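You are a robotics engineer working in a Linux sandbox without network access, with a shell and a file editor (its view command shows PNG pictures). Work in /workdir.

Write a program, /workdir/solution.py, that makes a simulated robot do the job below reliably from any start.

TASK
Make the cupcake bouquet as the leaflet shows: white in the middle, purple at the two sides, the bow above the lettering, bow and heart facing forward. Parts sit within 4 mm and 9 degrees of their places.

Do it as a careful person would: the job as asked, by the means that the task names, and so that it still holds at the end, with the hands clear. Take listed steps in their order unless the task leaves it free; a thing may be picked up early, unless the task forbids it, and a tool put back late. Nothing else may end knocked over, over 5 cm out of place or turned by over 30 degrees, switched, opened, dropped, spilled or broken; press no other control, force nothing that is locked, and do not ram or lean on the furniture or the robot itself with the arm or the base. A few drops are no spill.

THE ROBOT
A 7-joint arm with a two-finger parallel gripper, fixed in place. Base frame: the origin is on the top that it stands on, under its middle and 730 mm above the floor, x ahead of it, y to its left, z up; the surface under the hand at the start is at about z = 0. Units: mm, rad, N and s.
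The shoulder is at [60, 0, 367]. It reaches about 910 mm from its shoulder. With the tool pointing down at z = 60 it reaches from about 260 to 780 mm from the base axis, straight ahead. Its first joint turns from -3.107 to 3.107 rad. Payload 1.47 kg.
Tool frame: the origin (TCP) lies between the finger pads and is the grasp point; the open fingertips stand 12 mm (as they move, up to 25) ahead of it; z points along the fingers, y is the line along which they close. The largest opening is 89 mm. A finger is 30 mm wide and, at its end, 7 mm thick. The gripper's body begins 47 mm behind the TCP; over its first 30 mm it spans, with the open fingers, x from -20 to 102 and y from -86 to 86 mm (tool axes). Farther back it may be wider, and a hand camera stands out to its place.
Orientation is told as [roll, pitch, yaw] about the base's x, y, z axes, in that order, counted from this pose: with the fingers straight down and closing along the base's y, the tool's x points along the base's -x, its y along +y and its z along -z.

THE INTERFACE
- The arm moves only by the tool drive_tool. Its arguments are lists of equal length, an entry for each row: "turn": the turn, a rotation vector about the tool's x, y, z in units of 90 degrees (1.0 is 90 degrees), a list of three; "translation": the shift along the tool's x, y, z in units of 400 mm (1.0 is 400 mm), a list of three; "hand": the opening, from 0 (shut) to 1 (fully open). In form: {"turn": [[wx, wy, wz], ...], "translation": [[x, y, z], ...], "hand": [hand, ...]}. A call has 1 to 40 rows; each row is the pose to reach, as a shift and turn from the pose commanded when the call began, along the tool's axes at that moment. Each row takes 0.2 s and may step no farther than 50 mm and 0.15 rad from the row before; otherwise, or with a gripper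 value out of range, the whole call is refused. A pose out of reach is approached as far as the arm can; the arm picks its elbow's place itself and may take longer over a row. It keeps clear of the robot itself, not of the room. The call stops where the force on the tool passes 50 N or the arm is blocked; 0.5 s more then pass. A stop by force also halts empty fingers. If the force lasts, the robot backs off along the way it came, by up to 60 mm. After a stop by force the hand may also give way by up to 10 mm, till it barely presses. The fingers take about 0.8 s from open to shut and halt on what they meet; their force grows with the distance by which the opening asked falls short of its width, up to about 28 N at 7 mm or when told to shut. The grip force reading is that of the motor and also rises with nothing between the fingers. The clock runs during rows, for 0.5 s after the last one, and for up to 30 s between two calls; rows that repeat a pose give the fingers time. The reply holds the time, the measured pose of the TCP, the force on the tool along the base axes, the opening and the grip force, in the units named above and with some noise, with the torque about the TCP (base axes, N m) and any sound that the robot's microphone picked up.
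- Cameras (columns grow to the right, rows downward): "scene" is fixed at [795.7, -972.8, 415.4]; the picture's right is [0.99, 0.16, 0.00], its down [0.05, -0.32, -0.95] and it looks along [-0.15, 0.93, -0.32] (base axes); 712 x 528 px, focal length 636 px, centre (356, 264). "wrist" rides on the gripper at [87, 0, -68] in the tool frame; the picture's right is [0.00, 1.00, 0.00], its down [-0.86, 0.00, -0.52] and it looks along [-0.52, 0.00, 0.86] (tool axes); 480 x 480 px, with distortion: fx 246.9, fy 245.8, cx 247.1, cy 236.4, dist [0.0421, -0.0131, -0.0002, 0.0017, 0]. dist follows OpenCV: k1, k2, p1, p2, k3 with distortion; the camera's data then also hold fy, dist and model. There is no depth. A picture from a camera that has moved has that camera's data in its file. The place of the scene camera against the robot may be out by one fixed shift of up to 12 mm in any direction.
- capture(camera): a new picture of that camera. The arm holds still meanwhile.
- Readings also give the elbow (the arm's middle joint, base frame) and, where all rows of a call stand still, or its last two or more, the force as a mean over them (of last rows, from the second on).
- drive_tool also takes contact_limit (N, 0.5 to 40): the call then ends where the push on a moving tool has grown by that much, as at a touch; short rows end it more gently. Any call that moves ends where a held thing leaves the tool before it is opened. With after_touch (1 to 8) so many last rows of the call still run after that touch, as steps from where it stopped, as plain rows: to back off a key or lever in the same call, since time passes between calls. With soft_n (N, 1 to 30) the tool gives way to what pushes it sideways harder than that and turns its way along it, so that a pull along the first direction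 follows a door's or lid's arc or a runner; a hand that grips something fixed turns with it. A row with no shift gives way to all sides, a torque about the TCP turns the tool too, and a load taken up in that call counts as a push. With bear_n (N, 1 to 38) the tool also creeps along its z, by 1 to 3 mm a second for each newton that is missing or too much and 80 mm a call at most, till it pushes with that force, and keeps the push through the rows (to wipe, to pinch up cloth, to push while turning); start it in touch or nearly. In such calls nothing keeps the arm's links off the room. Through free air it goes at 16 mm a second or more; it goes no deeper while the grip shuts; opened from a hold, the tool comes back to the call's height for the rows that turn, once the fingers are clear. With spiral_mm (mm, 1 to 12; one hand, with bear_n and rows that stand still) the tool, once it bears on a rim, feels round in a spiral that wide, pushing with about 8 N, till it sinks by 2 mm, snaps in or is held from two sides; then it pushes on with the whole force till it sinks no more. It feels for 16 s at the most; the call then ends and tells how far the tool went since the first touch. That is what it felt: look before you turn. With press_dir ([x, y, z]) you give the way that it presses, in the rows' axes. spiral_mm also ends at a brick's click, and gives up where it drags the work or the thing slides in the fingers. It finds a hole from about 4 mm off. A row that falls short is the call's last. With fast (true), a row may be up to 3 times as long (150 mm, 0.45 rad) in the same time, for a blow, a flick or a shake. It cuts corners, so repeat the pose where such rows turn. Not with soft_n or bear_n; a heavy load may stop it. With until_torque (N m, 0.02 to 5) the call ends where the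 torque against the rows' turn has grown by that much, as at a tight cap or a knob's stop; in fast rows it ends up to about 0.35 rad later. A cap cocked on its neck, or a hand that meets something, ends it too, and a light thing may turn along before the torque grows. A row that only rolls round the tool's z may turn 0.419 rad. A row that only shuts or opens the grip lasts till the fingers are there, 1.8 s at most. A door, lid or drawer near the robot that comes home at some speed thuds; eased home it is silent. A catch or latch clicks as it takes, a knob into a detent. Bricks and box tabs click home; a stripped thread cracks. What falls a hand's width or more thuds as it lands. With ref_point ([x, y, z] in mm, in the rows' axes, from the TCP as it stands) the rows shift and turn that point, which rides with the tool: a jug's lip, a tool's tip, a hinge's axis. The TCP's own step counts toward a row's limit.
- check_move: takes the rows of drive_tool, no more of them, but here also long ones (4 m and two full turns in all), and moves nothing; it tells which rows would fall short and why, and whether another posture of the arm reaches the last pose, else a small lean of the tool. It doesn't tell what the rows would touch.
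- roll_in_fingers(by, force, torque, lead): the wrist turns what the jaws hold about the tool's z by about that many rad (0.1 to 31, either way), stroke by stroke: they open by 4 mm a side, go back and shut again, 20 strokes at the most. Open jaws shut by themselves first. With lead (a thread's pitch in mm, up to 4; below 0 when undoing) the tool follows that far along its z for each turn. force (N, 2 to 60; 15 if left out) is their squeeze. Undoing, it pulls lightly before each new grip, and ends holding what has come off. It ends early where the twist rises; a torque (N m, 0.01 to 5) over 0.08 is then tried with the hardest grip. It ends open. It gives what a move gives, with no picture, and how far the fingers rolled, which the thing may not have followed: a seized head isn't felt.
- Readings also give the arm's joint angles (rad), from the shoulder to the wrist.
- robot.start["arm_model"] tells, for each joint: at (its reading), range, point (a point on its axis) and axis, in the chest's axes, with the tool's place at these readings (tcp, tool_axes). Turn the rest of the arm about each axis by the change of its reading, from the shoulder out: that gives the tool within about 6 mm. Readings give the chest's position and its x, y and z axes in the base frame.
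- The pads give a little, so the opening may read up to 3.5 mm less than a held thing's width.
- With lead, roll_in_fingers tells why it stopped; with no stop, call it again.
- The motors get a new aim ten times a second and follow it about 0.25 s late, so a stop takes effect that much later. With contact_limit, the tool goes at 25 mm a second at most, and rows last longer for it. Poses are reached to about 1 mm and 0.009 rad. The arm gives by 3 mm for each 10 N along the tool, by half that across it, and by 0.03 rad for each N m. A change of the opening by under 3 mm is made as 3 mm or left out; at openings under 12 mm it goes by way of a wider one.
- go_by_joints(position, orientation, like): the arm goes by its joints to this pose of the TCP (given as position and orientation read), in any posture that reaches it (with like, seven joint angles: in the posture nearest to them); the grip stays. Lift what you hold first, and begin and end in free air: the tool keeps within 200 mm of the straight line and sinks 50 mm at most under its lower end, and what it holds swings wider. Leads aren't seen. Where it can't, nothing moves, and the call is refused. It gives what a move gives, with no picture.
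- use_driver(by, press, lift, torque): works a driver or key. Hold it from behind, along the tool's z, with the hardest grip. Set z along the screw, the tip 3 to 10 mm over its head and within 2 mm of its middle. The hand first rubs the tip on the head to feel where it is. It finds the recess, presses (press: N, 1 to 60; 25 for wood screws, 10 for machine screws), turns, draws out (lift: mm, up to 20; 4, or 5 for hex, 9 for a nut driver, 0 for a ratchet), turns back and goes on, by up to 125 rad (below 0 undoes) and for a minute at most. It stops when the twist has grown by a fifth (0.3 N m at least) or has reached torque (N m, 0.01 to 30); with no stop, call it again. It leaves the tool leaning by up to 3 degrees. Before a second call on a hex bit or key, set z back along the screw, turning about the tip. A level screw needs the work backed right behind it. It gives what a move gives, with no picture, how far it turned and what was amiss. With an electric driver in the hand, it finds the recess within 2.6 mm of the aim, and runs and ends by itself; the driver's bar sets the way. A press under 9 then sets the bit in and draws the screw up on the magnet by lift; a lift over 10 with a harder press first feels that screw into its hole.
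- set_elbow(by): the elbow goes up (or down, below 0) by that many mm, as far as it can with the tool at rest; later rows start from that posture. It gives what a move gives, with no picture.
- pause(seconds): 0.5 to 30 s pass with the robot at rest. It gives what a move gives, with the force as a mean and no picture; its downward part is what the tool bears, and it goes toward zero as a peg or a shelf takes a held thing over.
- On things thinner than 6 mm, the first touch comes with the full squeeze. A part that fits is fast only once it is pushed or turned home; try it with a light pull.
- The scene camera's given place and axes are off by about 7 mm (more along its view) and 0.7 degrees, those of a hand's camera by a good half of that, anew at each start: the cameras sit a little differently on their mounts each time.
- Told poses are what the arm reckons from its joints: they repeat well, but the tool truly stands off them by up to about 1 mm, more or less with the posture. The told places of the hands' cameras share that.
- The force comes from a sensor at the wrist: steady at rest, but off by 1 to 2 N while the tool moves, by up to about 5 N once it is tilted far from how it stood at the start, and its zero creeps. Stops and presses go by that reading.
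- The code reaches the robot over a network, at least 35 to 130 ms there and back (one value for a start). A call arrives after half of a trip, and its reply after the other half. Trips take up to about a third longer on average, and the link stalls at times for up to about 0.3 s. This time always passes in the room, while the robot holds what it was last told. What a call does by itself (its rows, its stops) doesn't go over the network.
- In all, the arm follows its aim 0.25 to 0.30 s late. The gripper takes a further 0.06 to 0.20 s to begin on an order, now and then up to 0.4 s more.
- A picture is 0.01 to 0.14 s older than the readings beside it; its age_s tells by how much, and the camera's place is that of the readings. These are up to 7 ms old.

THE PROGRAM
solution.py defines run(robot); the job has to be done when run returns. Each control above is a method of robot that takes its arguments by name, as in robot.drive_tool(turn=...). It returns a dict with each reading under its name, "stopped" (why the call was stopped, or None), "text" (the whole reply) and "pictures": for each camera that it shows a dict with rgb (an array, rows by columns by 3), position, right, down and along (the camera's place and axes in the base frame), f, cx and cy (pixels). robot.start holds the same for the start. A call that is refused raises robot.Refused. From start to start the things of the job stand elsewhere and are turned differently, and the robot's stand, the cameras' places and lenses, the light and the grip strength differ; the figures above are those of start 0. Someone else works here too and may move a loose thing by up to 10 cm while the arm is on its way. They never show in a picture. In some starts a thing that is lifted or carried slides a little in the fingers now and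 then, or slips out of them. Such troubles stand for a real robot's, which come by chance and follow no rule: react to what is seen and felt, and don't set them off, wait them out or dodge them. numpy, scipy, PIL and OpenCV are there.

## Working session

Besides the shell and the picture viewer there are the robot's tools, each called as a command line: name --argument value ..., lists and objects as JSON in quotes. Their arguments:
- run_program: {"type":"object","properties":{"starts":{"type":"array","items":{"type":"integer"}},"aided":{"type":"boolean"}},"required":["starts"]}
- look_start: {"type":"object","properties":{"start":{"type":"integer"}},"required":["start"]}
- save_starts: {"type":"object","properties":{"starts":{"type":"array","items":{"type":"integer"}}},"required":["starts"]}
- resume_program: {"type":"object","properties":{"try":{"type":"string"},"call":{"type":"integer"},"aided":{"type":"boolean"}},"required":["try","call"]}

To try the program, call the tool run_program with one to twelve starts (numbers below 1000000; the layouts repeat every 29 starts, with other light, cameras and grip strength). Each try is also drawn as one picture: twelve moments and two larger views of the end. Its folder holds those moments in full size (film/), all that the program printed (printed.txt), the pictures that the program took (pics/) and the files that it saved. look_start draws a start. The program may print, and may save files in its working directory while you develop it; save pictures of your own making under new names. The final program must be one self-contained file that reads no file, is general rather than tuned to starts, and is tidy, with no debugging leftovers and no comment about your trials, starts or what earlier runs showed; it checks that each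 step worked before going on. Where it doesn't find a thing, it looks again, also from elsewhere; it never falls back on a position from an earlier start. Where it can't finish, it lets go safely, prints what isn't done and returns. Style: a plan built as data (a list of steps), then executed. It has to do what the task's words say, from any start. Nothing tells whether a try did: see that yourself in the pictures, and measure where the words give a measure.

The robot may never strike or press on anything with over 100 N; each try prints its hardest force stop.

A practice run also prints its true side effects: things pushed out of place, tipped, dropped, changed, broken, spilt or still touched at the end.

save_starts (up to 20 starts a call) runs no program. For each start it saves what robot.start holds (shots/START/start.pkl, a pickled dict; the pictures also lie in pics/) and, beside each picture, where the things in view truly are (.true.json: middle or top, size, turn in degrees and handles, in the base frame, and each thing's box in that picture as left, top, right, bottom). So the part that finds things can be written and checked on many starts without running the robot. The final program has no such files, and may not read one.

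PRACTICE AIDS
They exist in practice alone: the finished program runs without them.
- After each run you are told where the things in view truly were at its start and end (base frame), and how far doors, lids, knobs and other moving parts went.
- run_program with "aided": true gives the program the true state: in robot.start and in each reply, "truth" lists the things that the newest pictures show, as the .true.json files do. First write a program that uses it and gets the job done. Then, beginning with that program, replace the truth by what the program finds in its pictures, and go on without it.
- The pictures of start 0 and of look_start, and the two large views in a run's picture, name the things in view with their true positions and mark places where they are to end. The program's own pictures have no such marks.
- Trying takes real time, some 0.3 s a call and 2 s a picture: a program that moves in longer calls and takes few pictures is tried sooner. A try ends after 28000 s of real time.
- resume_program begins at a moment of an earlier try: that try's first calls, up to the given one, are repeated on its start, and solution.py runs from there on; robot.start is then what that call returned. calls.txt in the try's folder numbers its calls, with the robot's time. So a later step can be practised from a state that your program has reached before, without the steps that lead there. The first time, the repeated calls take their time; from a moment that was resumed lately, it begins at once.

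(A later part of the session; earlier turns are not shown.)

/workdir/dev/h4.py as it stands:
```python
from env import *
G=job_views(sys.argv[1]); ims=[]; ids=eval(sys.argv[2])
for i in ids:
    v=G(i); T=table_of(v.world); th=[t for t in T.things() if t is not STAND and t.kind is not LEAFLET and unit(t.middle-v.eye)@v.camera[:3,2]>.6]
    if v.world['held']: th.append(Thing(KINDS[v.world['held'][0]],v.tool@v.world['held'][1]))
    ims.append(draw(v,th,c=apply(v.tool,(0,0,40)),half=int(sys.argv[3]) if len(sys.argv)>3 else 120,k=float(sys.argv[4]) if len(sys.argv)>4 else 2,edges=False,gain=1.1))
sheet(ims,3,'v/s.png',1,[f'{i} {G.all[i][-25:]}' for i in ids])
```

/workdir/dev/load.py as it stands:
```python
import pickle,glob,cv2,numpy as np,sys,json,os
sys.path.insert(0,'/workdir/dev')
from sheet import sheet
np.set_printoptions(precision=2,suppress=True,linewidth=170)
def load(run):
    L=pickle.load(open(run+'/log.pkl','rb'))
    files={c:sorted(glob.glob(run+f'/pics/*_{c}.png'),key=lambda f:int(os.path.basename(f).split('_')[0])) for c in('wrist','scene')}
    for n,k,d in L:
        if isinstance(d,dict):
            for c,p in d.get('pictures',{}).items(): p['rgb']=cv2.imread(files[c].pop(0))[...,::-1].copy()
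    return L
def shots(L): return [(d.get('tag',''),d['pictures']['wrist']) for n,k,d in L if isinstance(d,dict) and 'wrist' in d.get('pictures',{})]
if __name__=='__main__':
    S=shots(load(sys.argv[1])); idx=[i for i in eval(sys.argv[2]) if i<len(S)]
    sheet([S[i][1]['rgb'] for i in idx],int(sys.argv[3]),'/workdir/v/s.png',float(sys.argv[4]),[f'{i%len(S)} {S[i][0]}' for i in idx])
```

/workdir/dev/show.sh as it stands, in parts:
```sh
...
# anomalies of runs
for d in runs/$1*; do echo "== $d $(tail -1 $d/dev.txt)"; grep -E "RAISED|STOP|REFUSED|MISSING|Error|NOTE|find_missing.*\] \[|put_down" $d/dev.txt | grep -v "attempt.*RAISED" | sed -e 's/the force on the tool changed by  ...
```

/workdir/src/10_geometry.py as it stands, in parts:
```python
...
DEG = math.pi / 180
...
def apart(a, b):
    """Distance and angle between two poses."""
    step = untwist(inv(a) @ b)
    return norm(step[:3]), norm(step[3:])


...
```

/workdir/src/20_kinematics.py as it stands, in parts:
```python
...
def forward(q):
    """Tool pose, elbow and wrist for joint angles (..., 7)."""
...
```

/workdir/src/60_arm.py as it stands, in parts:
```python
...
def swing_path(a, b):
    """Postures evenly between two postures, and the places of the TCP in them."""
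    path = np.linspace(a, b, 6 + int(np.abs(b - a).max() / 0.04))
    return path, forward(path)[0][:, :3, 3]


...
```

View /workdir/v/s.png

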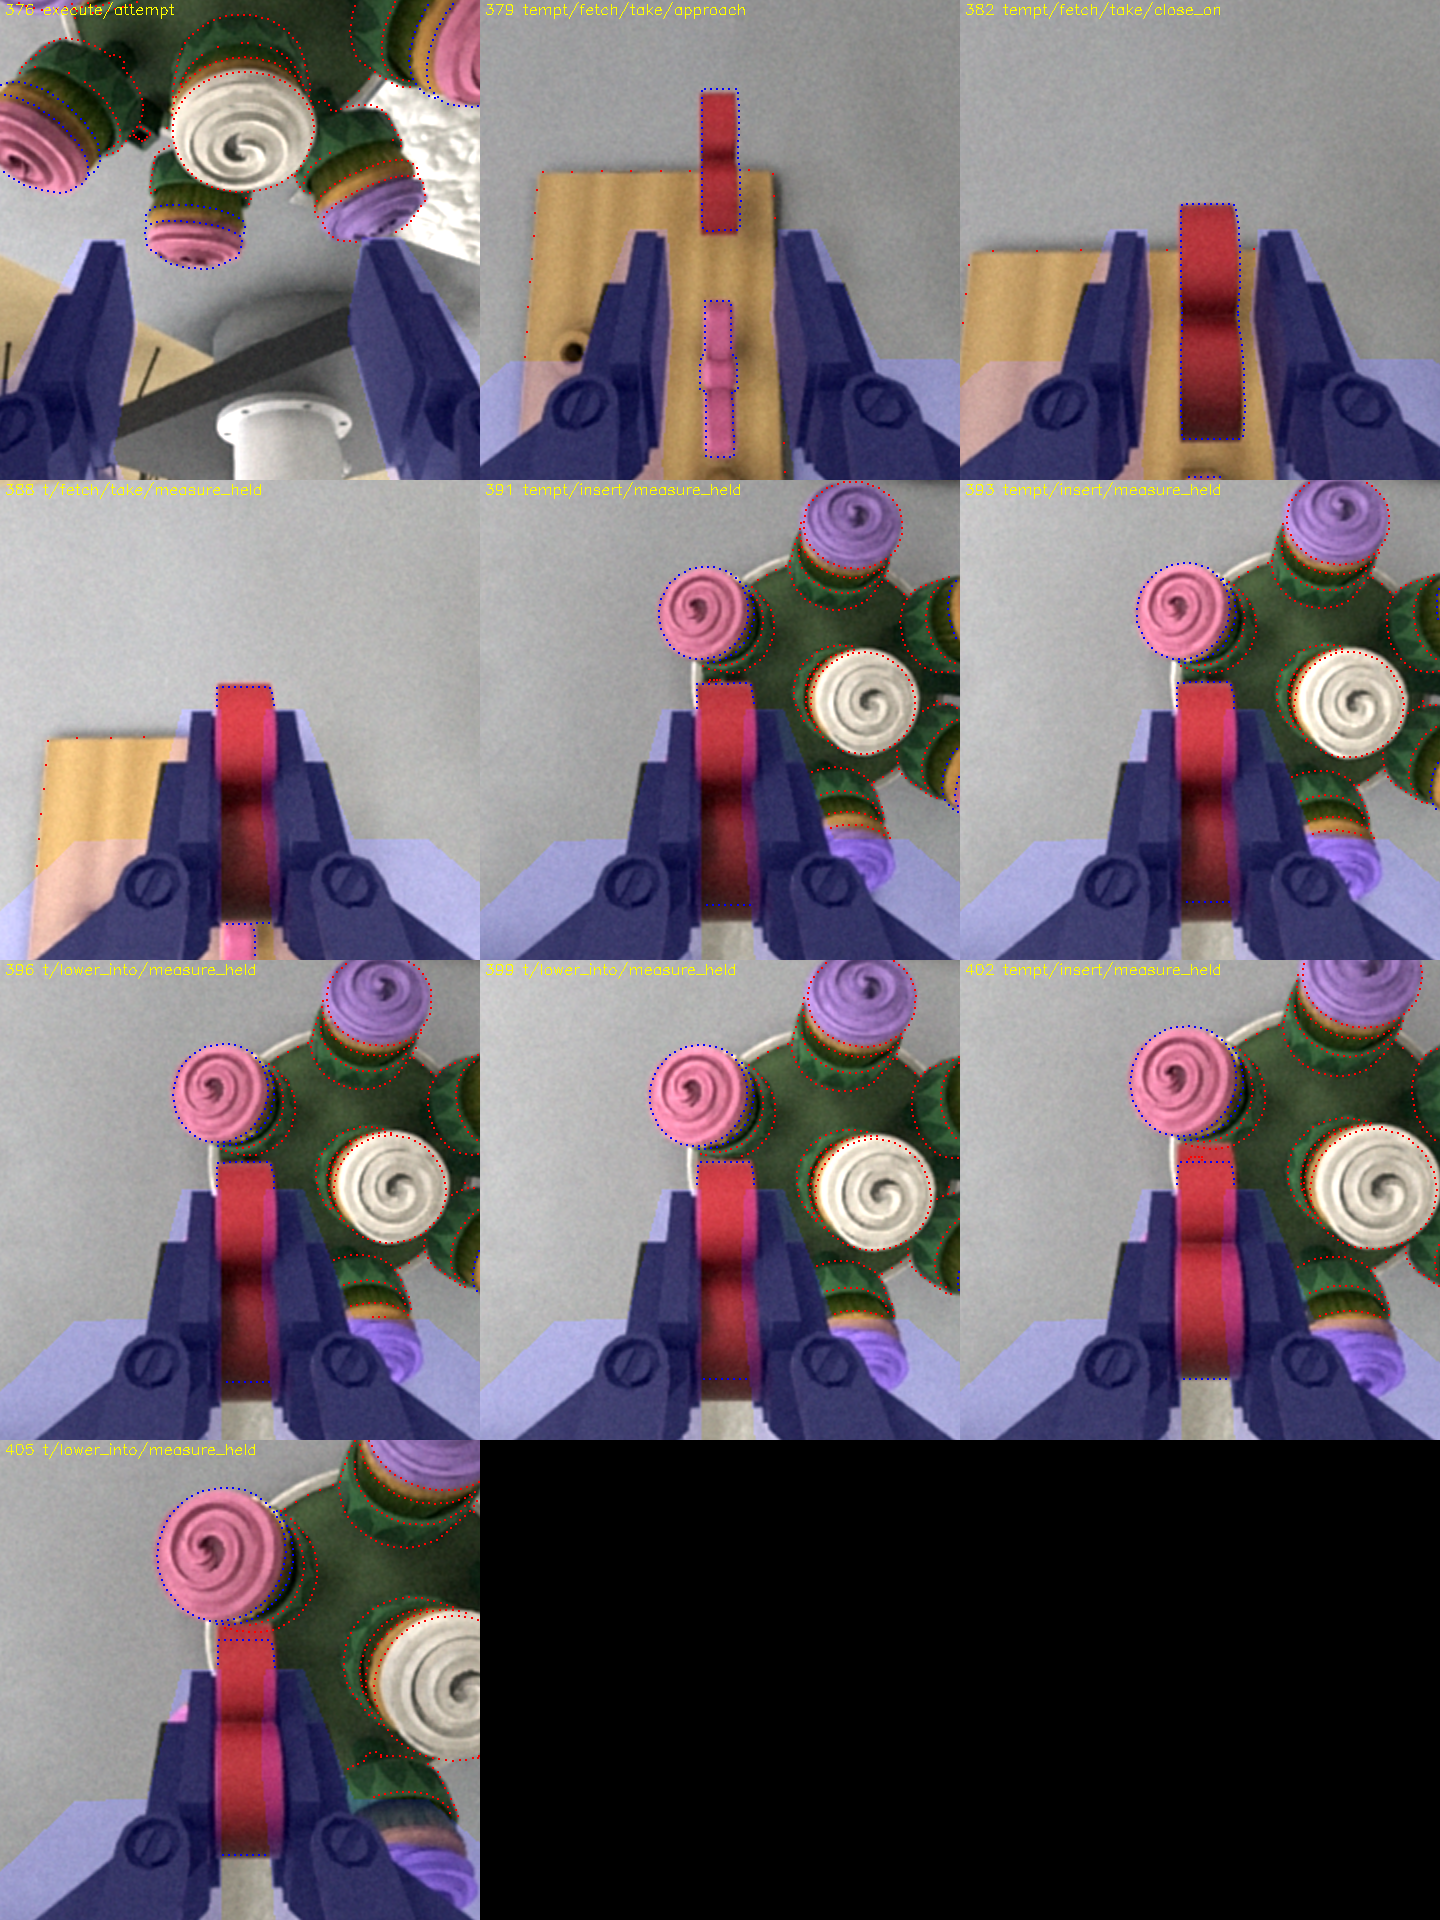

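```bash
cd /workdir && awk '/attempt \[white/{f=1} f' runs/029_start13/dev.txt | sed -e 's/the force on the tool changed by as much as was asked; the commanded pose now lies on the row.s line, as far along as the tool got/TOUCH/' | grep -v "measure_held\|locate_seat\|update \[\|on pot\|MISSING" | cut -c1-190 | head -90; python dev/h4.py runs/029_start13 "[i for i in G.all if 390<=i<=425][:12]" 110 1.8 2>&1 | tail -3
```

```text
c388 p121 attempt [white cupcake@middle] -> None (1.9s)
   grip cost 1.2 w 12 open 28 lean -15 [-0.4   0.98  0.05  0.99  0.08  0.94 -0.43]
c391 p122 sight [<heart [ 783.8 -255.1  124.8] t0.0> [V]] -> 0.93 (0.1s)
c391 p122 approach [<heart [ 783.8 -255.1  124.8] t0.0> [[[12 0 117 [13 6] [15 0]] A A] [[50 1.57 122 [10 4] [53 42]] A A]]] -> [[1.20 [12 0 117 [13 6] [15 0]] T[  3.1   0.  128.5] 28 [-0.4 
c394 p123 sight [<heart [ 783.7 -255.1  125.1] t0.1> [V V]] -> 0.84 (0.1s)
   held 0.81 12.2 22.0 [ 0.71 -0.28  0.26] [ 0.07 -0.07 -0.02] 
c400 p124 take [<heart [ 783.7 -255.1  125.1] t0.1> [[[12 0 117 [13 6] [15 0]] A A] [[50 1.57 122 [10 4] [53 42]] A A]]] -> None (0.3s)
   held 0.56 12.2 21.7 [ 0.19 -0.17  0.99] [0.03 0.16 0.01] 
   pot 0.46 [-0.35  0.09  0.08  0.   -0.   -0.21]
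   held 0.55 12.2 21.4 [ 0.17 -0.04 -0.23] [ 0.08 -1.59  0.04] 
   pot 0.42 [-0.3   0.18  0.13 -0.   -0.   -0.17]
407 STOP execute/attempt/insert/lower_into/slide stopped in row 8: TOUCH None [0.2, -0.2, 0.7]
   held 0.41 12.2 22.0 [ 0.19 -0.03 -0.29] [-0.02  0.21  0.01] 
410 STOP execute/attempt/insert/lower_into/slide stopped in row 4: TOUCH None [0.1, 0.0, 0.7]
   held 0.38 12.2 22.1 [ 0.09  0.02 -0.14] [-0.13 -0.   -0.05] NOTE
   held 0.51 12.2 22.2 [-0.15 -0.05  0.  ] [-0.13 -1.1  -0.09] 
   pot 0.41 [-0.37  0.06  0.1   0.   -0.   -0.18]
416 STOP execute/attempt/insert/lower_into/slide stopped in row 8: TOUCH None [0.1, 0.0, 0.9]
   held 0.47 12.2 21.5 [ 0.16 -0.01 -0.09] [-0.02  0.67 -0.  ] 
419 STOP execute/attempt/insert/lower_into/slide stopped in row 4: TOUCH None [-0.1, -0.3, 0.7]
   held 0.47 12.2 21.7 [ 0.11 -0.05 -0.66] [-0.08 -2.86 -0.05] 
   held 0.51 12.2 21.3 [ 0.02 -0.01 -0.02] [-0.02  0.16 -0.02] 
   pot 0.39 [-0.34  0.07  0.07 -0.   -0.   -0.21]
   held 0.36 12.2 22.1 [ 0.38 -0.04 -1.02] [-0.02 -3.22 -0.01] NOTE
c428 p133 insert [heart@back] -> None (2.9s)
   seat heart back 1 score 0.08 tilt 0.4 0.7 [-0.45  0.8   0.1 ] NOTE
c436 p137 inspect_pot [] -> [V V V] (0.6s)
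   seat heart back 3 score 0.03 tilt 1.6 1.9 [-0.42 -1.44 -1.36] NOTE
c436 p137 check_seat [heart@back [V]] RAISED Lost('the heart is not where it was')
c436 p137 attempt [heart@back] RAISED Lost('the heart is not where it was')
c492 p164 find_missing [heart [ 286.18 -331.73  195.77]] -> None (26.0s)
c542 p188 find_missing [heart] -> None (20.8s)
c542 p188 attempt [heart@back] RAISED Trouble('no heart was found')
   grip cost 1.6 w 14 open 30 lean -0 [-0.38  1.01  0.01  0.97  0.01  1.16 -0.36]
c546 p189 sight [<bow [ 708.7 -254.8   85.9] t0.0> [V]] -> 0.56 (0.2s)
c546 p189 approach [<bow [ 708.7 -254.8   85.9] t0.0> [[[14 0 79 [12 6] [17 0]] A A] [[55 1.57 78 [10 4] [58 47]] A A]]] -> [[1.61 [14 0 79 [12 6] [17 0]] T[ 0.   0.  91.9] 30 [-0.38  1.01  
c549 p190 sight [<bow [ 705.8 -255.1   81.7] t7.1> [V V]] -> 0.57 (0.6s)
   held 0.61 13.7 21.6 [-0.07 -0.44 -0.22] [0.24 3.68 0.02] 
c556 p191 take [<bow [ 705.8 -255.1   81.7] t7.1> [[[14 0 79 [12 6] [17 0]] A A] [[55 1.57 78 [10 4] [58 47]] A A]]] -> None (1.4s)
   held 0.47 13.7 21.2 [0.05 0.09 0.02] [-0.04  0.98 -0.03] 
   pot 0.36 [-0.49 -0.12 -0.12 -0.    0.   -0.03]
   held 0.66 13.7 22.2 [ 0.09  0.12 -0.15] [0.1  0.21 0.02] 
   pot 0.31 [-0.53 -0.25 -0.18  0.    0.01 -0.01]
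562 STOP execute/attempt/insert/lower_into/slide stopped in row 10: TOUCH None [0.6, -0.5, 1.2]
   held 0.67 13.7 21.6 [ 0.18  0.35 -0.22] [-0.08  0.13  0.06] 
565 STOP execute/attempt/insert/lower_into/slide stopped in row 6: TOUCH None [0.6, -0.4, 1.1]
   held 0.66 13.7 21.5 [ 0.12  0.42 -0.25] [-0.35  0.45  0.08] 
   held 0.64 13.7 22.6 [ 0.13  0.1  -0.19] [-0.18  0.26  0.18] 
   pot 0.31 [-0.39 -0.32 -0.25 -0.01  0.01 -0.06]
571 STOP execute/attempt/insert/lower_into/slide stopped in row 10: TOUCH None [0.5, -0.5, 1.1]
   held 0.66 13.7 21.7 [ 0.09  0.05 -0.12] [-0.11  0.04  0.04] 
574 STOP execute/attempt/insert/lower_into/slide stopped in row 5: TOUCH None [0.8, -0.1, 1.4]
   held 0.60 13.7 21.7 [ 0.14  0.16 -0.23] [-0.16  0.3   0.17] 
   held 0.62 13.7 22.2 [ 0.11  0.17 -0.23] [-0.14  0.37  0.2 ] 
   pot 0.31 [-0.55 -0.3  -0.26 -0.01  0.    0.01]
580 STOP execute/attempt/insert/lower_into/slide stopped in row 10: TOUCH None [0.6, -0.3, 1.1]
   held 0.65 13.7 21.7 [ 0.14  0.1  -0.19] [-0.12  0.22  0.14] 
583 STOP execute/attempt/insert/lower_into/slide stopped in row 5: TOUCH None [0.7, -0.4, 0.9]
   held 0.64 13.7 21.3 [ 0.14  0.08 -0.2 ] [-0.19  0.15  0.19] 
   held 0.63 13.7 21.9 [ 0.11  0.12 -0.24] [-0.17  0.41  0.16] 
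   pot 0.3 [-0.31 -0.19 -0.2  -0.02  0.01 -0.08]
   held 0.67 13.7 22.1 [ 0.13 -0.06 -0.14] [-0.01  0.06  0.02] 
c592 p203 insert [bow@front] -> None (1.4s)
   seat bow front 1 score 0.00 tilt 0.0 0.0 [-0.  0. -0.] NOTE
c599 p207 inspect_pot [] -> [V V V] (0.6s)
   seat bow front 3 score 0.01 tilt 1.3 1.3 [ 0.99  0.47 -0.3 ] NOTE
c599 p207 check_seat [bow@front [V]] RAISED Lost('the bow is not where it was')
c599 p207 attempt [bow@front] RAISED Lost('the bow is not where it was')
c605 p210 find_missing [bow [ 463.27 -296.31  139.84]] -> None (10.2s)
c605 p210 attempt [bow@front] RAISED Trouble('no bow can be gripped')
c655 p234 find_missing [heart] -> None (22.5s)
c655 p234 attempt [heart@back] RAISED Trouble('no heart was found')
c705 p258 find_missing [heart] -> None (21.7s)
c705 p258 attempt [heart@back] RAISED Trouble('no heart was found')
c705 p258 attempt [bow@front] RAISED Trouble('no bow can be gripped')
c705 p258 attempt [bow@front] RAISED Trouble('no bow can be gripped')
c755 p282 find_missing [heart] -> None (21.9s)
c755 p282 attempt [heart@back] RAISED Trouble('no heart was found')
c805 p306 find_missing [heart] -> None (20.8s)
c805 p306 attempt [heart@back] RAISED Trouble('no heart was found')
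real 2227 cpu 204 calls 807 pics 307
```

View /workdir/v/s.png

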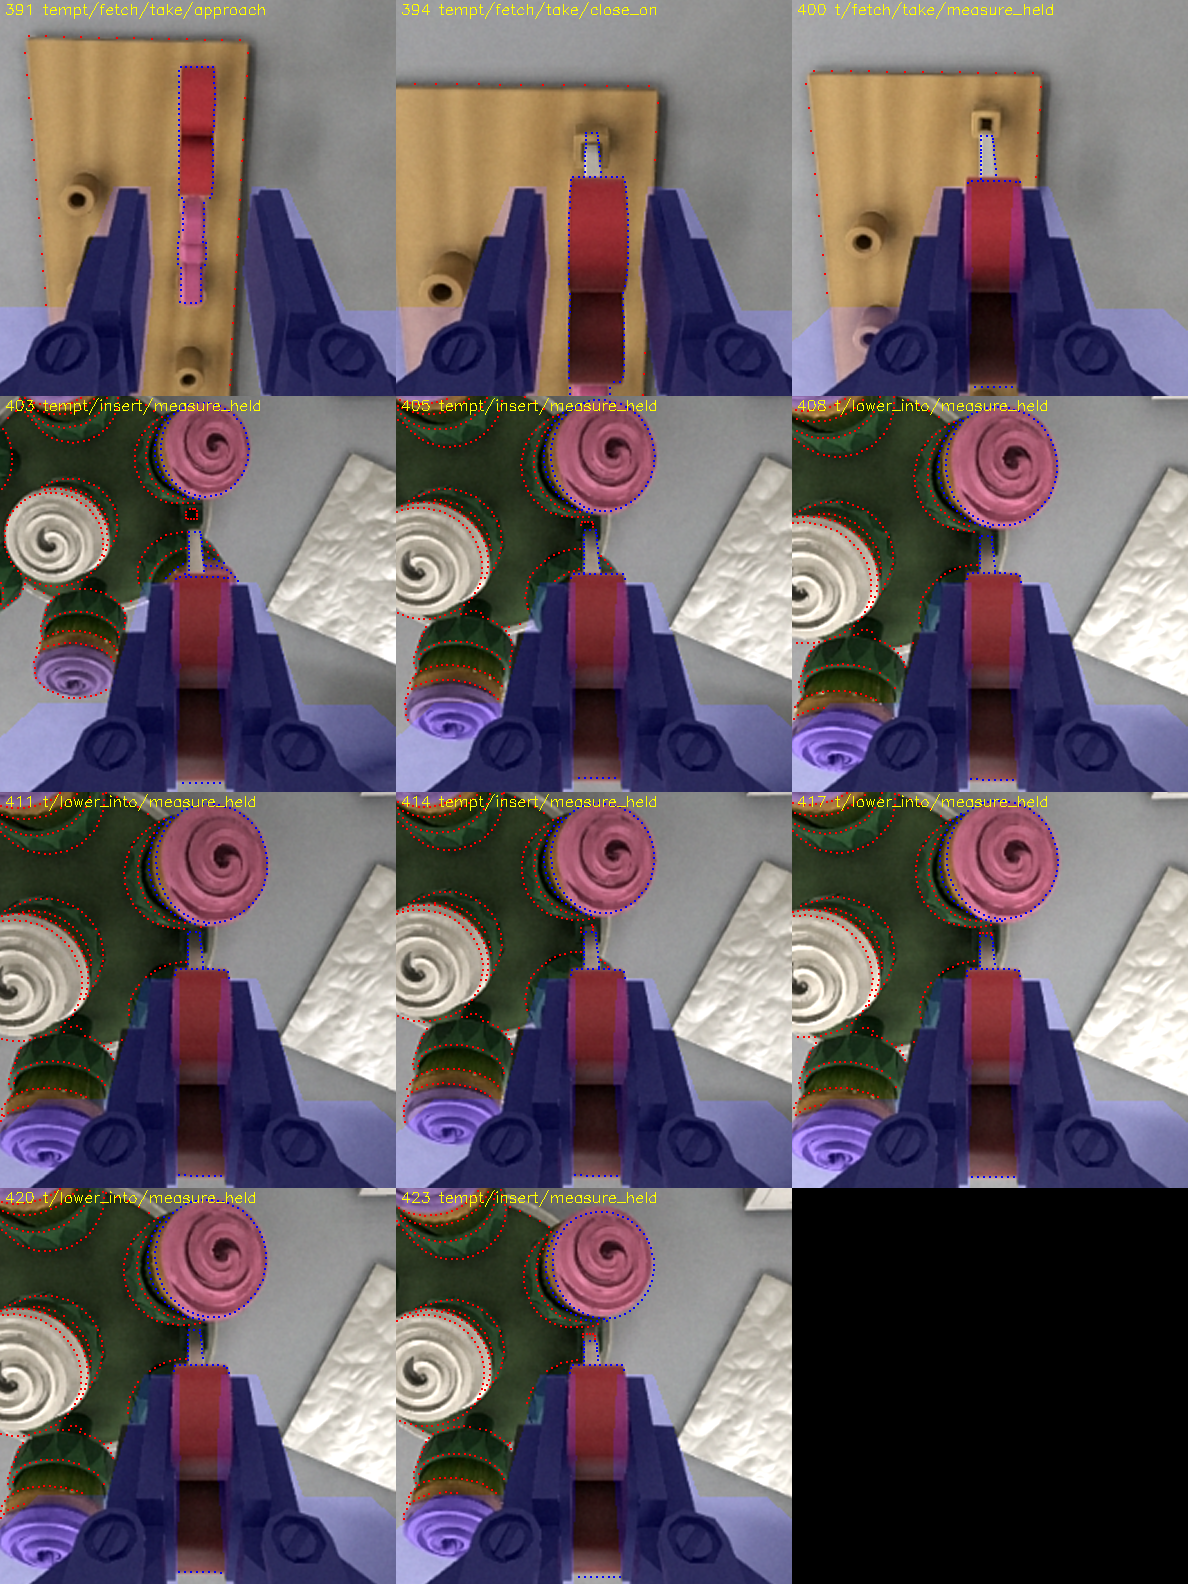

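```bash
cd /workdir && grep -n "REFUSED" runs/029_start0/dev.txt | head -8 | cut -c1-400; grep -n "REFUSED" runs/029_start4/dev.txt | head -8 | cut -c1-400; cat dev/r2.py; cat dev/mky.py; python - <<'E'
import pickle
L=pickle.load(open('/workdir/runs/029_start0/log.pkl','rb'))
for i,(n,k,d) in enumerate(L):
    if isinstance(d,str): print(i,n,d); break
print(L[i-1][2]['text'] if 'text' in L[i-1][2] else L[i-2][2]['text']); print(L[i-2][2]['text'])
E
```

```text
98:148 REFUSED execute/attempt/insert/hover_over/go_to_work/go/travel/<genexpr>/swing it found no way there; nothing moved [438. -68. 187.] [-0.45 -0.06  0.12  2.61  0.78  0.62 -0.03]
99:150 REFUSED execute/attempt/insert/hover_over/go_to_work/go/travel/<genexpr>/swing it found no way there; nothing moved [ 457. -222.  202.] [-0.62  0.01  0.04  2.61 -0.68  0.09  0.2 ]
100:151 REFUSED execute/attempt/insert/hover_over/go_to_work/go/travel/<genexpr>/swing it found no way there; nothing moved [ 533. -269.  301.] [-0.48  0.02 -0.    2.29 -0.99  0.39  0.13]
101:152 REFUSED execute/attempt/insert/hover_over/go_to_work/go/travel/<genexpr>/swing it found no way there; nothing moved [ 533. -269.  301.] [-0.48  0.02 -0.    2.29 -0.99  0.39  0.13]
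104:153 REFUSED execute/attempt/insert/hover_over/go_to_work/go/travel/<genexpr>/swing it found no way there; nothing moved [ 452. -210.  173.] [-0.44  0.08 -0.14  2.66 -0.5  -0.02  0.26]
105:155 REFUSED execute/attempt/insert/hover_over/go_to_work/go/travel/<genexpr>/swing it found no way there; nothing moved [ 513. -204.  272.] [-0.24 -0.06 -0.3   2.57 -0.74 -0.04  0.6 ]
106:157 REFUSED execute/attempt/insert/hover_over/go_to_work/go/travel/<genexpr>/swing it found no way there; nothing moved [ 618. -118.  552.] [-0.39 -0.27  0.11  2.22 -0.78  0.07  0.66]
107:158 REFUSED execute/attempt/insert/hover_over/go_to_work/go/travel/<genexpr>/swing it found no way there; nothing moved [653. -39. 727.] [-0.15 -0.2  -0.01  1.93 -0.61 -0.08  0.46]
304:374 REFUSED finish/put_down/hover_over/go_to_work/go/travel/<genexpr>/swing it found no way there; nothing moved [115. 574. 575.] [ 1.67 -0.2  -0.19  1.93  0.04  0.59  0.1 ]
305:375 REFUSED finish/put_down/hover_over/go_to_work/go/travel/<genexpr>/swing it found no way there; nothing moved [ 90. 259. 176.] [ 1.65 -0.27 -0.22  2.78 -0.04  0.84  0.17]
306:376 REFUSED finish/put_down/hover_over/go_to_work/go/travel/<genexpr>/swing it found no way there; nothing moved [ 98. 332. 246.] [ 1.75 -0.19 -0.3   2.45 -0.03  1.08  0.17]
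307:377 REFUSED finish/put_down/hover_over/go_to_work/go/travel/<genexpr>/swing it found no way there; nothing moved [115. 574. 575.] [ 1.67 -0.2  -0.19  1.93  0.04  0.59  0.1 ]
309:378 REFUSED finish/stand_back/go/travel/<genexpr>/swing it found no way there; nothing moved [363. 291. 440.] [ 0.56 -0.2   0.19  1.93  0.04  1.41 -0.03]
310:379 REFUSED finish/stand_back/go/travel/<genexpr>/swing it found no way there; nothing moved [363. 291. 440.] [ 0.56 -0.2   0.19  1.93  0.04  1.41 -0.03]
311:380 REFUSED finish/stand_back/go/travel/<genexpr>/swing it found no way there; nothing moved [363. 291. 440.] [ 0.56 -0.2   0.19  1.93  0.04  1.41 -0.03]
312:381 REFUSED finish/stand_back/go/travel/<genexpr>/swing it found no way there; nothing moved [363. 291. 440.] [ 0.56 -0.2   0.19  1.93  0.04  1.41 -0.03]
from env import *
np.set_printoptions(precision=2,suppress=True,linewidth=200)
for r,ids in eval(sys.argv[1]):
    L=pickle.load(open('runs/'+r+'/log.pkl','rb')); print(r)
    for i,(n,k,d) in enumerate(L):
        if i==ids[0]: print('   from',p,q,op)
        if i in ids and n=='go_by_joints':
            print(i,'ok ' if isinstance(d,dict) else 'REF',np.round(k['position']),np.array(k['like']),(np.array(d['joint angles']),round(d['time_s']-t,1)) if isinstance(d,dict) else '')
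        if isinstance(d,dict) and 'joint angles' in d: q=np.array(d['joint angles']); p=d['position']; op=d['opening']; t=d['time_s']
from env import *
L=pickle.load(open('runs/017_start11/log.pkl','rb'))
H=tool_of(L[61][2]); W=L[59][2]['world']; T=table_of(W); ax=(T.pot.pose@seat(PLAN[0]))[:3,2]
open('solution.py','w').write(''.join(open(f).read() for f in sorted(glob.glob('src/*.py')))+f'''
np.set_printoptions(precision=1,suppress=True,linewidth=170)
H=np.array({H.tolist()}); ax=np.array({ax.tolist()})
def run(robot):
    out=open('dev.txt','w',buffering=1); arm=Arm(robot); last={{}}; n0=arm.note
    def note(r): last.update(r); n0(r)
    arm.note=note; arm.asked=42
    F=axes_along(ax,H[:3,0])
    def st(): return f"{{(arm.tool-H)[:3,3]@F}}{{'!' if arm.stopped else ''}}"
    def depth(): return (arm.tool-H)[:3,3]@ax
    for mode in ('again','slow','bear'):
      for off in ((1.5,-1),(2.5,0),(0,2.5),(-2.2,-1.2),(0,-3.2),(3.5,0)):
        arm.slide(pose(ax*(26-depth()))@arm.tool,pace=10)
        home=pose(F@np.r_[off,0])@H
        arm.slide(pose(ax*24)@home,pace=10); line=f'{{mode}} {{off}} '+st()
        if mode=='again':
            for i in range(4):
                arm.slide(pose(-ax*depth())@arm.tool if i else home,pace=1.8,contact_limit=8,soft_n=1.8); line+=' '+st()
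                if depth()<3: break
        if mode=='slow':
            arm.slide(pose(ax*14)@home,pace=0.4,contact_limit=8,soft_n=1.5); line+=' '+st()
        if mode=='bear':
            arm.slide(pose(ax*14)@home,pace=1.8,contact_limit=4); line+=' '+st()
            if depth()>16:
                arm.drive(np.zeros((12,6)),42,bear_n=5,soft_n=1.2,press_dir=(-ax@arm.tool[:3,:3]).tolist()); line+=' '+st()+str(np.array(last['force'])@F)
        print(line,[t['centre'] for t in last['truth'] if 'pot' in t['name']],file=out)
''')
148 go_by_joints it found no way there; nothing moved
taken
time_s: 206.3
position: [345.9, -39.8, 86.4]
orientation: [0.066, 0.522, -2.129]
force: [-0.2, 0.0, -0.4]
moment: [0.01, -0.05, -0.03]
opening: 48.5
grip_force: 20.7
joint angles: [-0.723, 0.461, -0.113, 2.714, -1.648, -0.572, -0.183]
elbow: [189.1, -122.2, 606.2]
joints allow a turn about the tool's z of: [3.142, -4.363]
chest position: [-0.1, 0.1, 367.0]
chest axes: [[1.0, 0.0, 0.0], [0.0, 1.0, 0.0], [0.0, 0.0, 1.0]]
```

```bash
cd /workdir && python dev/r2.py "[('029_start0',range(128,166)),('029_start4',range(335,385))]"; cat > dev/r3.py <<'E'
from env import *
np.set_printoptions(precision=2,suppress=True,linewidth=200)
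rows=[]
for run in sorted(glob.glob('runs/0[12]*')):
    try: L=pickle.load(open(run+'/log.pkl','rb'))
    except Exception: continue
    held=None
    for i,(n,k,d) in enumerate(L):
        if n=='go_by_joints' and 'like' in k:
            b=np.array(k['like']); path,tr=swing_path(q,b); T=forward(path)[0]
            up=T[:,2,:3]  # world z in tool axes
            tilt=np.degrees(np.arccos(np.clip(up@up[0],-1,1)))
            zt=np.degrees(np.arccos(-T[:,2,2]))
            rows.append((run[5:],i,isinstance(d,str),op,gf,np.abs(b-q).max(),tilt.max(),tilt[-1],zt[0],zt.max(),zt[-1],q[5],b[5],apart(T[0],T[-1])[1]/DEG,np.abs(b-q)[4:]))
        if isinstance(d,dict) and 'joint angles' in d: q=np.array(d['joint angles']); op=d['opening']; gf=d['grip_force']
print(len(rows))
seen=set()
for r in rows:
    if r[2] or (r[11]+.17)*(r[12]+.17)<0 or (r[5]>1.9 and r[3]<55):
        key=(r[2],round(r[5],1),round(r[11],1),round(r[12],1))
        if key in seen: continue
        seen.add(key)
        print(r[0],r[1],'REF' if r[2] else 'ok ',f'op {r[3]:.0f} dq {r[5]:.2f} tilt {r[6]:.0f}/{r[7]:.0f} z {r[8]:.0f} {r[9]:.0f} {r[10]:.0f} q6 {r[11]:.2f} {r[12]:.2f} rot {r[13]:.0f}',r[14])
E
python dev/r3.py | head -120
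```

```text
029_start0
   from [466.2, 36.3, 186.7] [ 0.2   0.17 -0.05  2.24 -0.14  0.96  0.5 ] 59.3
129 ok  [364. -56. 114.] [-0.52  0.06  0.23  2.71  0.52  0.55 -1.16] (array([-0.34,  0.06,  0.05,  2.71,  0.54,  0.55, -1.17]), 3.8)
131 ok  [365. -10. 114.] [-0.06  0.11  0.1   2.62 -0.26  0.69 -2.22] (array([-0.17,  0.11,  0.21,  2.61, -0.29,  0.69, -2.21]), 2.2)
133 ok  [360. -59. 174.] [-0.31 -0.08  0.03  2.59  0.2   0.89  2.29] (array([-0.26, -0.07, -0.03,  2.59,  0.19,  0.89,  2.29]), 6.0)
134 ok  [360. -59. 114.] [-0.16  0.11 -0.11  2.61  0.26  0.69  2.22] (array([-0.25,  0.12, -0.02,  2.61,  0.25,  0.69,  2.23]), 1.2)
137 ok  [323. -67.  97.] [-0.73  0.45 -0.24  2.68 -1.83 -0.64 -0.1 ] (array([-0.71,  0.45, -0.26,  2.68, -1.82, -0.65, -0.12]), 3.4)
148 REF [438. -68. 187.] [-0.45 -0.06  0.12  2.61  0.78  0.62 -0.03] 
149 ok  [346. -40. 146.] [-0.67  0.24 -0.13  2.66 -2.03 -0.63  0.3 ] (array([-0.61,  0.24, -0.19,  2.66, -2.02, -0.63,  0.29]), 1.8)
150 REF [ 457. -222.  202.] [-0.62  0.01  0.04  2.61 -0.68  0.09  0.2 ] 
151 REF [ 533. -269.  301.] [-0.48  0.02 -0.    2.29 -0.99  0.39  0.13] 
152 REF [ 533. -269.  301.] [-0.48  0.02 -0.    2.29 -0.99  0.39  0.13] 
153 REF [ 452. -210.  173.] [-0.44  0.08 -0.14  2.66 -0.5  -0.02  0.26] 
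154 ok  [368. -43. 206.] [-0.32  0.11 -0.39  2.51 -2.25 -0.76  0.7 ] (array([-0.33,  0.11, -0.38,  2.52, -2.25, -0.76,  0.69]), 1.7)
155 REF [ 513. -204.  272.] [-0.24 -0.06 -0.3   2.57 -0.74 -0.04  0.6 ] 
156 ok  [531. 105. 521.] [-0.35 -0.2   0.19  1.93 -2.25 -0.76  0.69] (array([-0.34, -0.2 ,  0.17,  1.94, -2.25, -0.75,  0.69]), 2.3)
157 REF [ 618. -118.  552.] [-0.39 -0.27  0.11  2.22 -0.78  0.07  0.66] 
158 REF [653. -39. 727.] [-0.15 -0.2  -0.01  1.93 -0.61 -0.08  0.46] 
159 REF [ 703. -156.  476.] [-0.36  0.1   0.09  1.92 -1.    0.19 -0.1 ] 
160 REF [ 697. -166.  511.] [-0.43  0.06  0.16  1.89 -1.02  0.25 -0.07] 
161 REF [ 682. -188.  554.] [-0.37  0.    0.09  1.86 -1.01  0.34 -0.07] 
162 REF [ 650. -101.  662.] [-0.21 -0.2  -0.01  1.93 -1.    0.19 -0.1 ] 
163 REF [ 702. -193.  470.] [-0.35  0.14  0.04  1.88 -0.93  0.25  0.1 ] 
164 REF [ 692. -201.  504.] [-0.39  0.08  0.08  1.87 -0.95  0.31  0.13] 
165 REF [ 686. -217.  548.] [-0.41  0.06  0.11  1.8  -0.97  0.39  0.16] 
029_start4
   from [196.6, -81.2, 44.8] [-0.11  0.29 -0.39  2.83  0.38  0.59 -0.18] 63.8
341 ok  [259. 190. 267.] [ 0.72 -0.59  0.04  2.74  0.03  1.03  0.03] (array([ 0.73, -0.6 ,  0.04,  2.75,  0.02,  1.03,  0.04]), 1.8)
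342 ok  [236. 169. 207.] [ 0.73 -0.61  0.04  2.94  0.03  0.85  0.03] (array([ 0.73, -0.61,  0.04,  2.94,  0.03,  0.84,  0.03]), 1.1)
353 ok  [264. 193. 270.] [ 0.73 -0.52  0.03  2.68  0.02  1.08  0.03] (array([ 0.71, -0.52,  0.04,  2.68,  0.03,  1.07,  0.02]), 1.0)
354 ok  [234.  -8. 105.] [ 0.13  0.03 -0.16  2.81 -0.01  0.85 -0.03] (array([ 0.18,  0.03, -0.21,  2.81, -0.01,  0.85, -0.03]), 1.5)
357 ok  [312. -11. 235.] [ 0.   -0.13 -0.03  2.46 -0.02  1.36 -0.03] (array([ 0.01, -0.14, -0.04,  2.46, -0.02,  1.36, -0.03]), 1.7)
358 ok  [637. -29. 474.] [-0.14 -0.17  0.08  2.2  -1.11  0.26  1.03] (array([-0.15, -0.17,  0.08,  2.2 , -1.11,  0.26,  1.03]), 2.0)
359 ok  [508. 149. 528.] [-0.29 -0.2   0.19  1.93 -2.19 -0.84  2.09] (array([-0.32, -0.21,  0.21,  1.93, -2.19, -0.84,  2.09]), 2.1)
360 ok  [211. -12. 115.] [ 1.02  0.71 -1.4   2.75 -2.19 -0.84  2.09] (array([ 1.02,  0.73, -1.4 ,  2.75, -2.18, -0.85,  2.08]), 2.5)
371 ok  [333. -15. 328.] [ 1.14  0.67 -1.7   2.08 -2.58 -1.48  2.55] (array([ 1.14,  0.71, -1.73,  2.09, -2.56, -1.49,  2.52]), 8.6)
372 ok  [498. 216. 307.] [ 1.27  0.46 -1.32  2.04 -1.93 -0.96  1.94] (array([ 1.26,  0.45, -1.3 ,  2.04, -1.94, -0.95,  1.95]), 1.7)
373 ok  [519. 441. 435.] [ 1.4   0.24 -0.94  2.   -1.27 -0.44  1.33] (array([ 1.34,  0.22, -0.87,  2.01, -1.27, -0.42,  1.3 ]), 1.7)
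374 REF [115. 574. 575.] [ 1.67 -0.2  -0.19  1.93  0.04  0.59  0.1 ] 
375 REF [ 90. 259. 176.] [ 1.65 -0.27 -0.22  2.78 -0.04  0.84  0.17] 
376 REF [ 98. 332. 246.] [ 1.75 -0.19 -0.3   2.45 -0.03  1.08  0.17] 
377 REF [115. 574. 575.] [ 1.67 -0.2  -0.19  1.93  0.04  0.59  0.1 ] 
378 REF [363. 291. 440.] [ 0.56 -0.2   0.19  1.93  0.04  1.41 -0.03] 
379 REF [363. 291. 440.] [ 0.56 -0.2   0.19  1.93  0.04  1.41 -0.03] 
380 REF [363. 291. 440.] [ 0.56 -0.2   0.19  1.93  0.04  1.41 -0.03] 
381 REF [363. 291. 440.] [ 0.56 -0.2   0.19  1.93  0.04  1.41 -0.03] 
1289
011_start11 130 ok  op 48 dq 2.98 tilt 43/43 z 30 30 21 q6 1.34 1.08 rot 163 [0.53 0.26 2.98]
011_start11 219 ok  op 48 dq 2.19 tilt 45/45 z 15 30 30 q6 1.16 1.31 rot 95 [0.26 0.15 2.19]
011_start11 309 ok  op 42 dq 2.17 tilt 4/0 z 7 7 7 q6 0.71 0.95 rot 120 [0.13 0.24 2.17]
011_start11 311 ok  op 42 dq 4.31 tilt 11/0 z 7 7 7 q6 0.94 0.95 rot 120 [0.21 0.   4.31]
011_start20 153 REF op 48 dq 1.13 tilt 24/24 z 15 31 31 q6 0.61 -0.24 rot 40 [1.12 0.85 0.06]
011_start20 155 REF op 48 dq 1.13 tilt 24/24 z 15 31 31 q6 0.66 -0.24 rot 40 [1.13 0.9  0.06]
011_start20 157 REF op 48 dq 1.14 tilt 25/24 z 14 31 31 q6 0.75 -0.24 rot 40 [1.14 0.99 0.06]
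011_start20 159 REF op 48 dq 1.15 tilt 26/24 z 15 32 31 q6 0.87 -0.24 rot 40 [1.15 1.12 0.05]
011_start20 162 REF op 48 dq 1.26 tilt 27/24 z 15 32 31 q6 1.02 -0.24 rot 40 [1.13 1.26 0.07]
011_start20 166 REF op 48 dq 1.43 tilt 28/19 z 23 36 31 q6 1.19 -0.24 rot 38 [1.12 1.43 0.07]
011_start20 171 REF op 48 dq 1.60 tilt 28/21 z 13 35 31 q6 1.36 -0.24 rot 41 [1.11 1.6  0.07]
017_start11 203 ok  op 49 dq 2.06 tilt 50/50 z 16 35 35 q6 1.17 1.25 rot 75 [0.66 0.08 2.06]
017_start11 294 REF op 42 dq 2.14 tilt 6/0 z 11 11 11 q6 0.86 1.24 rot 120 [0.22 0.38 2.14]
017_start11 296 REF op 42 dq 2.14 tilt 6/0 z 11 11 11 q6 1.05 1.42 rot 120 [0.23 0.37 2.14]
017_start11 297 REF op 42 dq 2.08 tilt 6/0 z 11 11 11 q6 1.05 1.60 rot 120 [0.2  0.55 2.08]
017_start11 299 REF op 42 dq 2.07 tilt 11/11 z 0 11 11 q6 1.41 1.24 rot 110 [0.13 0.18 2.07]
017_start11 300 ok  op 42 dq 2.10 tilt 11/11 z 0 11 11 q6 1.41 1.24 rot 131 [0.18 0.17 2.1 ]
017_start11 372 ok  op 43 dq 2.11 tilt 3/0 z 7 7 7 q6 0.95 0.71 rot 120 [0.06 0.24 2.11]
017_start11 384 ok  op 43 dq 2.12 tilt 12/12 z 7 7 5 q6 0.95 0.89 rot 117 [0.15 0.06 2.12]
017_start11 404 ok  op 43 dq 1.98 tilt 11/11 z 7 7 4 q6 0.95 0.88 rot 117 [0.01 0.07 1.98]
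017_start20 255 ok  op 42 dq 2.44 tilt 13/10 z 11 17 17 q6 0.86 1.40 rot 150 [0.07 0.54 2.44]
017_start20 257 ok  op 42 dq 4.82 tilt 34/21 z 17 17 17 q6 1.39 1.40 rot 63 [0.09 0.   4.82]
017_start20 271 ok  op 43 dq 2.12 tilt 28/28 z 15 18 14 q6 1.02 1.58 rot 121 [0.08 0.57 2.12]
017_start20 320 ok  op 43 dq 2.21 tilt 6/0 z 11 11 11 q6 0.80 1.18 rot 120 [0.28 0.38 2.21]
017_start20 322 ok  op 44 dq 4.28 tilt 17/0 z 11 11 11 q6 1.18 1.18 rot 120 [0.39 0.   4.28]
017_start20 342 ok  op 42 dq 2.18 tilt 4/0 z 7 7 7 q6 0.81 1.05 rot 120 [0.15 0.24 2.18]
017_start20 344 ok  op 42 dq 4.30 tilt 11/0 z 7 7 7 q6 1.05 1.05 rot 120 [0.23 0.   4.3 ]
017_start20 346 ok  op 42 dq 2.12 tilt 4/0 z 7 7 7 q6 1.05 0.81 rot 120 [0.07 0.24 2.12]
017_start20 352 ok  op 42 dq 2.11 tilt 4/0 z 7 7 7 q6 1.05 0.81 rot 120 [0.06 0.24 2.11]
017_start20 356 ok  op 42 dq 4.31 tilt 11/0 z 7 7 7 q6 1.05 1.05 rot 120 [0.23 0.   4.31]
017_start20 393 REF op 42 dq 4.42 tilt 28/11 z 17 17 11 q6 1.40 1.27 rot 91 [0.15 0.13 4.42]
017_start20 394 ok  op 42 dq 2.30 tilt 19/17 z 17 17 0 q6 1.40 1.41 rot 135 [0.05 0.01 2.3 ]
017_start20 395 REF op 42 dq 2.12 tilt 11/11 z 0 11 11 q6 1.41 1.45 rot 134 [0.21 0.04 2.12]
017_start20 397 REF op 42 dq 2.06 tilt 11/11 z 0 11 11 q6 1.41 1.27 rot 109 [0.12 0.14 2.06]
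017_start20 500 ok  op 43 dq 1.98 tilt 22/22 z 7 15 15 q6 1.19 0.82 rot 127 [0.2  0.37 1.98]
028_start11 418 ok  op 30 dq 3.64 tilt 60/60 z 30 30 30 q6 0.81 0.45 rot 178 [0.04 0.36 3.64]
028_start11 443 ok  op 22 dq 3.64 tilt 37/24 z 28 28 7 q6 1.20 0.94 rot 178 [0.54 0.25 3.64]
028_start11 447 ok  op 22 dq 2.19 tilt 8/7 z 7 7 0 q6 0.94 1.41 rot 117 [0.15 0.47 2.19]
028_start20 235 ok  op 44 dq 1.93 tilt 27/27 z 15 16 16 q6 1.10 1.53 rot 86 [0.08 0.43 1.93]
028_start20 286 ok  op 44 dq 3.25 tilt 29/29 z 15 17 17 q6 1.03 1.67 rot 167 [0.45 0.64 3.25]
028_start20 425 ok  op 21 dq 4.32 tilt 11/0 z 7 7 7 q6 1.04 1.05 rot 120 [0.23 0.01 4.32]
028_start20 452 REF op 14 dq 2.07 tilt 36/35 z 30 45 45 q6 0.54 1.44 rot 175 [1.11 0.9  2.07]
028_start20 454 REF op 14 dq 2.11 tilt 37/35 z 30 45 45 q6 0.63 1.44 rot 175 [1.1  0.81 2.11]
028_start20 521 ok  op 23 dq 4.30 tilt 11/0 z 7 7 7 q6 1.05 1.05 rot 120 [0.21 0.   4.3 ]
028_start20 577 ok  op 23 dq 2.12 tilt 7/7 z 7 7 0 q6 1.05 1.41 rot 118 [0.07 0.36 2.12]
029_start0 137 ok  op 66 dq 2.33 tilt 28/28 z 17 30 30 q6 0.68 -0.64 rot 144 [2.09 1.32 2.33]
029_start0 148 REF op 48 dq 2.43 tilt 46/46 z 30 30 25 q6 -0.57 0.62 rot 112 [2.43 1.19 0.15]
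029_start0 150 REF op 48 dq 1.34 tilt 15/13 z 30 30 26 q6 -0.63 0.09 rot 68 [1.34 0.72 0.1 ]
029_start0 151 REF op 48 dq 1.03 tilt 37/36 z 30 39 39 q6 -0.63 0.39 rot 63 [1.03 1.02 0.16]
029_start0 153 REF op 48 dq 1.52 tilt 8/6 z 30 30 24 q6 -0.63 -0.02 rot 77 [1.52 0.61 0.03]
029_start0 155 REF op 48 dq 1.51 tilt 13/8 z 30 42 38 q6 -0.76 -0.04 rot 80 [1.51 0.72 0.1 ]
029_start0 157 REF op 48 dq 1.47 tilt 58/58 z 56 76 65 q6 -0.75 0.07 rot 99 [1.47 0.82 0.03]
029_start0 158 REF op 48 dq 1.64 tilt 69/69 z 56 88 85 q6 -0.75 -0.08 rot 90 [1.64 0.67 0.23]
029_start0 159 REF op 48 dq 1.25 tilt 17/8 z 56 72 59 q6 -0.75 0.19 rot 60 [1.25 0.94 0.79]
029_start0 160 REF op 48 dq 1.23 tilt 18/9 z 56 74 61 q6 -0.75 0.25 rot 63 [1.23 1.   0.76]
029_start0 164 REF op 48 dq 1.30 tilt 22/19 z 56 74 59 q6 -0.75 0.31 rot 76 [1.3  1.06 0.56]
029_start0 165 REF op 48 dq 1.28 tilt 24/20 z 56 77 62 q6 -0.75 0.39 rot 81 [1.28 1.14 0.53]
029_start0 166 REF op 48 dq 1.11 tilt 31/30 z 56 81 74 q6 -0.75 0.33 rot 76 [1.11 1.08 0.33]
029_start0 167 REF op 48 dq 1.15 tilt 27/27 z 56 73 61 q6 -0.75 0.21 rot 69 [1.15 0.96 0.3 ]
029_start0 171 REF op 48 dq 1.02 tilt 15/7 z 56 71 62 q6 -0.75 0.15 rot 43 [1.02 0.9  0.69]
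029_start0 175 REF op 48 dq 1.78 tilt 71/71 z 56 75 62 q6 -0.75 -0.13 rot 110 [1.78 0.62 0.1 ]
029_start0 179 REF op 48 dq 1.14 tilt 15/14 z 56 68 62 q6 -0.75 -0.18 rot 39 [1.14 0.57 0.73]
029_start0 180 REF op 48 dq 1.15 tilt 16/13 z 56 71 65 q6 -0.75 -0.07 rot 43 [1.15 0.68 0.73]
029_start0 181 REF op 48 dq 1.15 tilt 19/15 z 56 74 68 q6 -0.75 0.05 rot 48 [1.15 0.8  0.73]
029_start0 182 REF op 48 dq 2.29 tilt 32/31 z 56 86 58 q6 -0.75 0.39 rot 63 [2.29 1.14 1.46]
029_start0 183 REF op 48 dq 1.56 tilt 76/76 z 56 73 56 q6 -0.75 0.07 rot 130 [1.56 0.82 0.37]
029_start0 187 REF op 48 dq 1.24 tilt 16/5 z 56 72 60 q6 -0.75 0.10 rot 47 [1.24 0.85 1.03]
029_start0 188 REF op 48 dq 1.20 tilt 18/8 z 56 73 62 q6 -0.75 0.17 rot 51 [1.2  0.92 0.99]
029_start0 191 REF op 48 dq 1.28 tilt 53/53 z 56 73 61 q6 -0.75 0.11 rot 94 [1.28 0.86 0.1 ]
029_start0 199 REF op 48 dq 1.95 tilt 39/39 z 56 65 17 q6 -0.75 0.23 rot 59 [1.95 0.98 1.65]
029_start0 200 REF op 48 dq 1.01 tilt 13/9 z 56 69 65 q6 -0.75 -0.14 rot 30 [1.01 0.61 0.86]
029_start0 203 REF op 48 dq 1.40 tilt 33/33 z 56 71 61 q6 -0.75 -0.08 rot 67 [1.4  0.67 0.5 ]
029_start0 204 REF op 48 dq 1.38 tilt 31/31 z 56 73 63 q6 -0.75 0.03 rot 70 [1.38 0.78 0.46]
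029_start0 210 REF op 48 dq 1.14 tilt 27/25 z 56 78 68 q6 -0.75 0.39 rot 64 [1.11 1.14 0.33]
029_start13 155 ok  op 66 dq 2.12 tilt 44/44 z 1 45 45 q6 0.79 -0.63 rot 143 [0.49 1.42 2.12]
029_start13 168 ok  op 48 dq 1.47 tilt 45/45 z 45 45 24 q6 -0.53 0.94 rot 69 [0.03 1.47 0.78]
029_start13 435 ok  op 21 dq 3.97 tilt 23/1 z 16 16 16 q6 0.61 1.24 rot 150 [0.43 0.64 3.97]
029_start13 441 ok  op 21 dq 3.90 tilt 19/11 z 17 17 11 q6 0.87 1.16 rot 150 [0.48 0.29 3.9 ]
029_start13 443 ok  op 21 dq 2.17 tilt 12/11 z 11 11 0 q6 1.16 1.41 rot 113 [0.22 0.25 2.17]
029_start13 598 ok  op 23 dq 3.78 tilt 25/25 z 16 16 16 q6 0.62 0.61 rot 180 [0.7  0.   3.78]
029_start13 602 ok  op 23 dq 2.19 tilt 6/0 z 11 11 11 q6 0.85 1.20 rot 120 [0.25 0.34 2.19]
029_start2 140 ok  op 49 dq 2.59 tilt 26/23 z 15 25 25 q6 0.58 1.23 rot 160 [0.08 0.65 2.59]
029_start2 389 ok  op 12 dq 1.91 tilt 18/18 z 45 45 27 q6 0.35 1.00 rot 20 [0.29 0.65 0.33]
029_start2 411 ok  op 21 dq 2.05 tilt 12/12 z 7 16 16 q6 0.70 1.21 rot 120 [0.04 0.51 2.05]
029_start2 413 ok  op 21 dq 4.23 tilt 24/12 z 16 16 7 q6 1.20 0.94 rot 121 [0.19 0.26 4.23]
029_start2 415 ok  op 21 dq 2.19 tilt 4/4 z 7 11 11 q6 0.94 0.80 rot 128 [0.16 0.14 2.19]
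029_start2 417 ok  op 21 dq 2.14 tilt 6/0 z 11 11 11 q6 0.80 1.18 rot 120 [0.19 0.38 2.14]
029_start2 421 ok  op 21 dq 2.11 tilt 11/11 z 11 11 0 q6 1.17 1.41 rot 112 [0.16 0.24 2.11]
029_start4 138 ok  op 49 dq 3.13 tilt 27/24 z 15 17 17 q6 0.74 0.86 rot 168 [0.1  0.11 3.13]
029_start4 167 ok  op 49 dq 2.52 tilt 48/48 z 17 38 38 q6 1.26 1.05 rot 61 [0.97 0.21 2.52]
029_start4 359 ok  op 64 dq 1.10 tilt 19/19 z 58 71 56 q6 0.26 -0.84 rot 50 [1.08 1.1  1.06]
029_start4 374 REF op 44 dq 1.31 tilt 17/17 z 63 67 47 q6 -0.42 0.59 rot 39 [1.31 1.01 1.2 ]
029_start4 375 REF op 44 dq 1.27 tilt 75/75 z 63 63 12 q6 -0.42 0.84 rot 80 [1.23 1.27 1.13]
029_start4 376 REF op 44 dq 1.50 tilt 75/75 z 63 63 12 q6 -0.42 1.08 rot 80 [1.24 1.5  1.13]
029_start4 378 REF op 44 dq 1.84 tilt 63/63 z 63 63 0 q6 -0.42 1.41 rot 63 [1.31 1.84 1.33]/workdir/dev/r3.py:13: RuntimeWarning: invalid value encountered in arccos
  zt=np.degrees(np.arccos(-T[:,2,2]))
```

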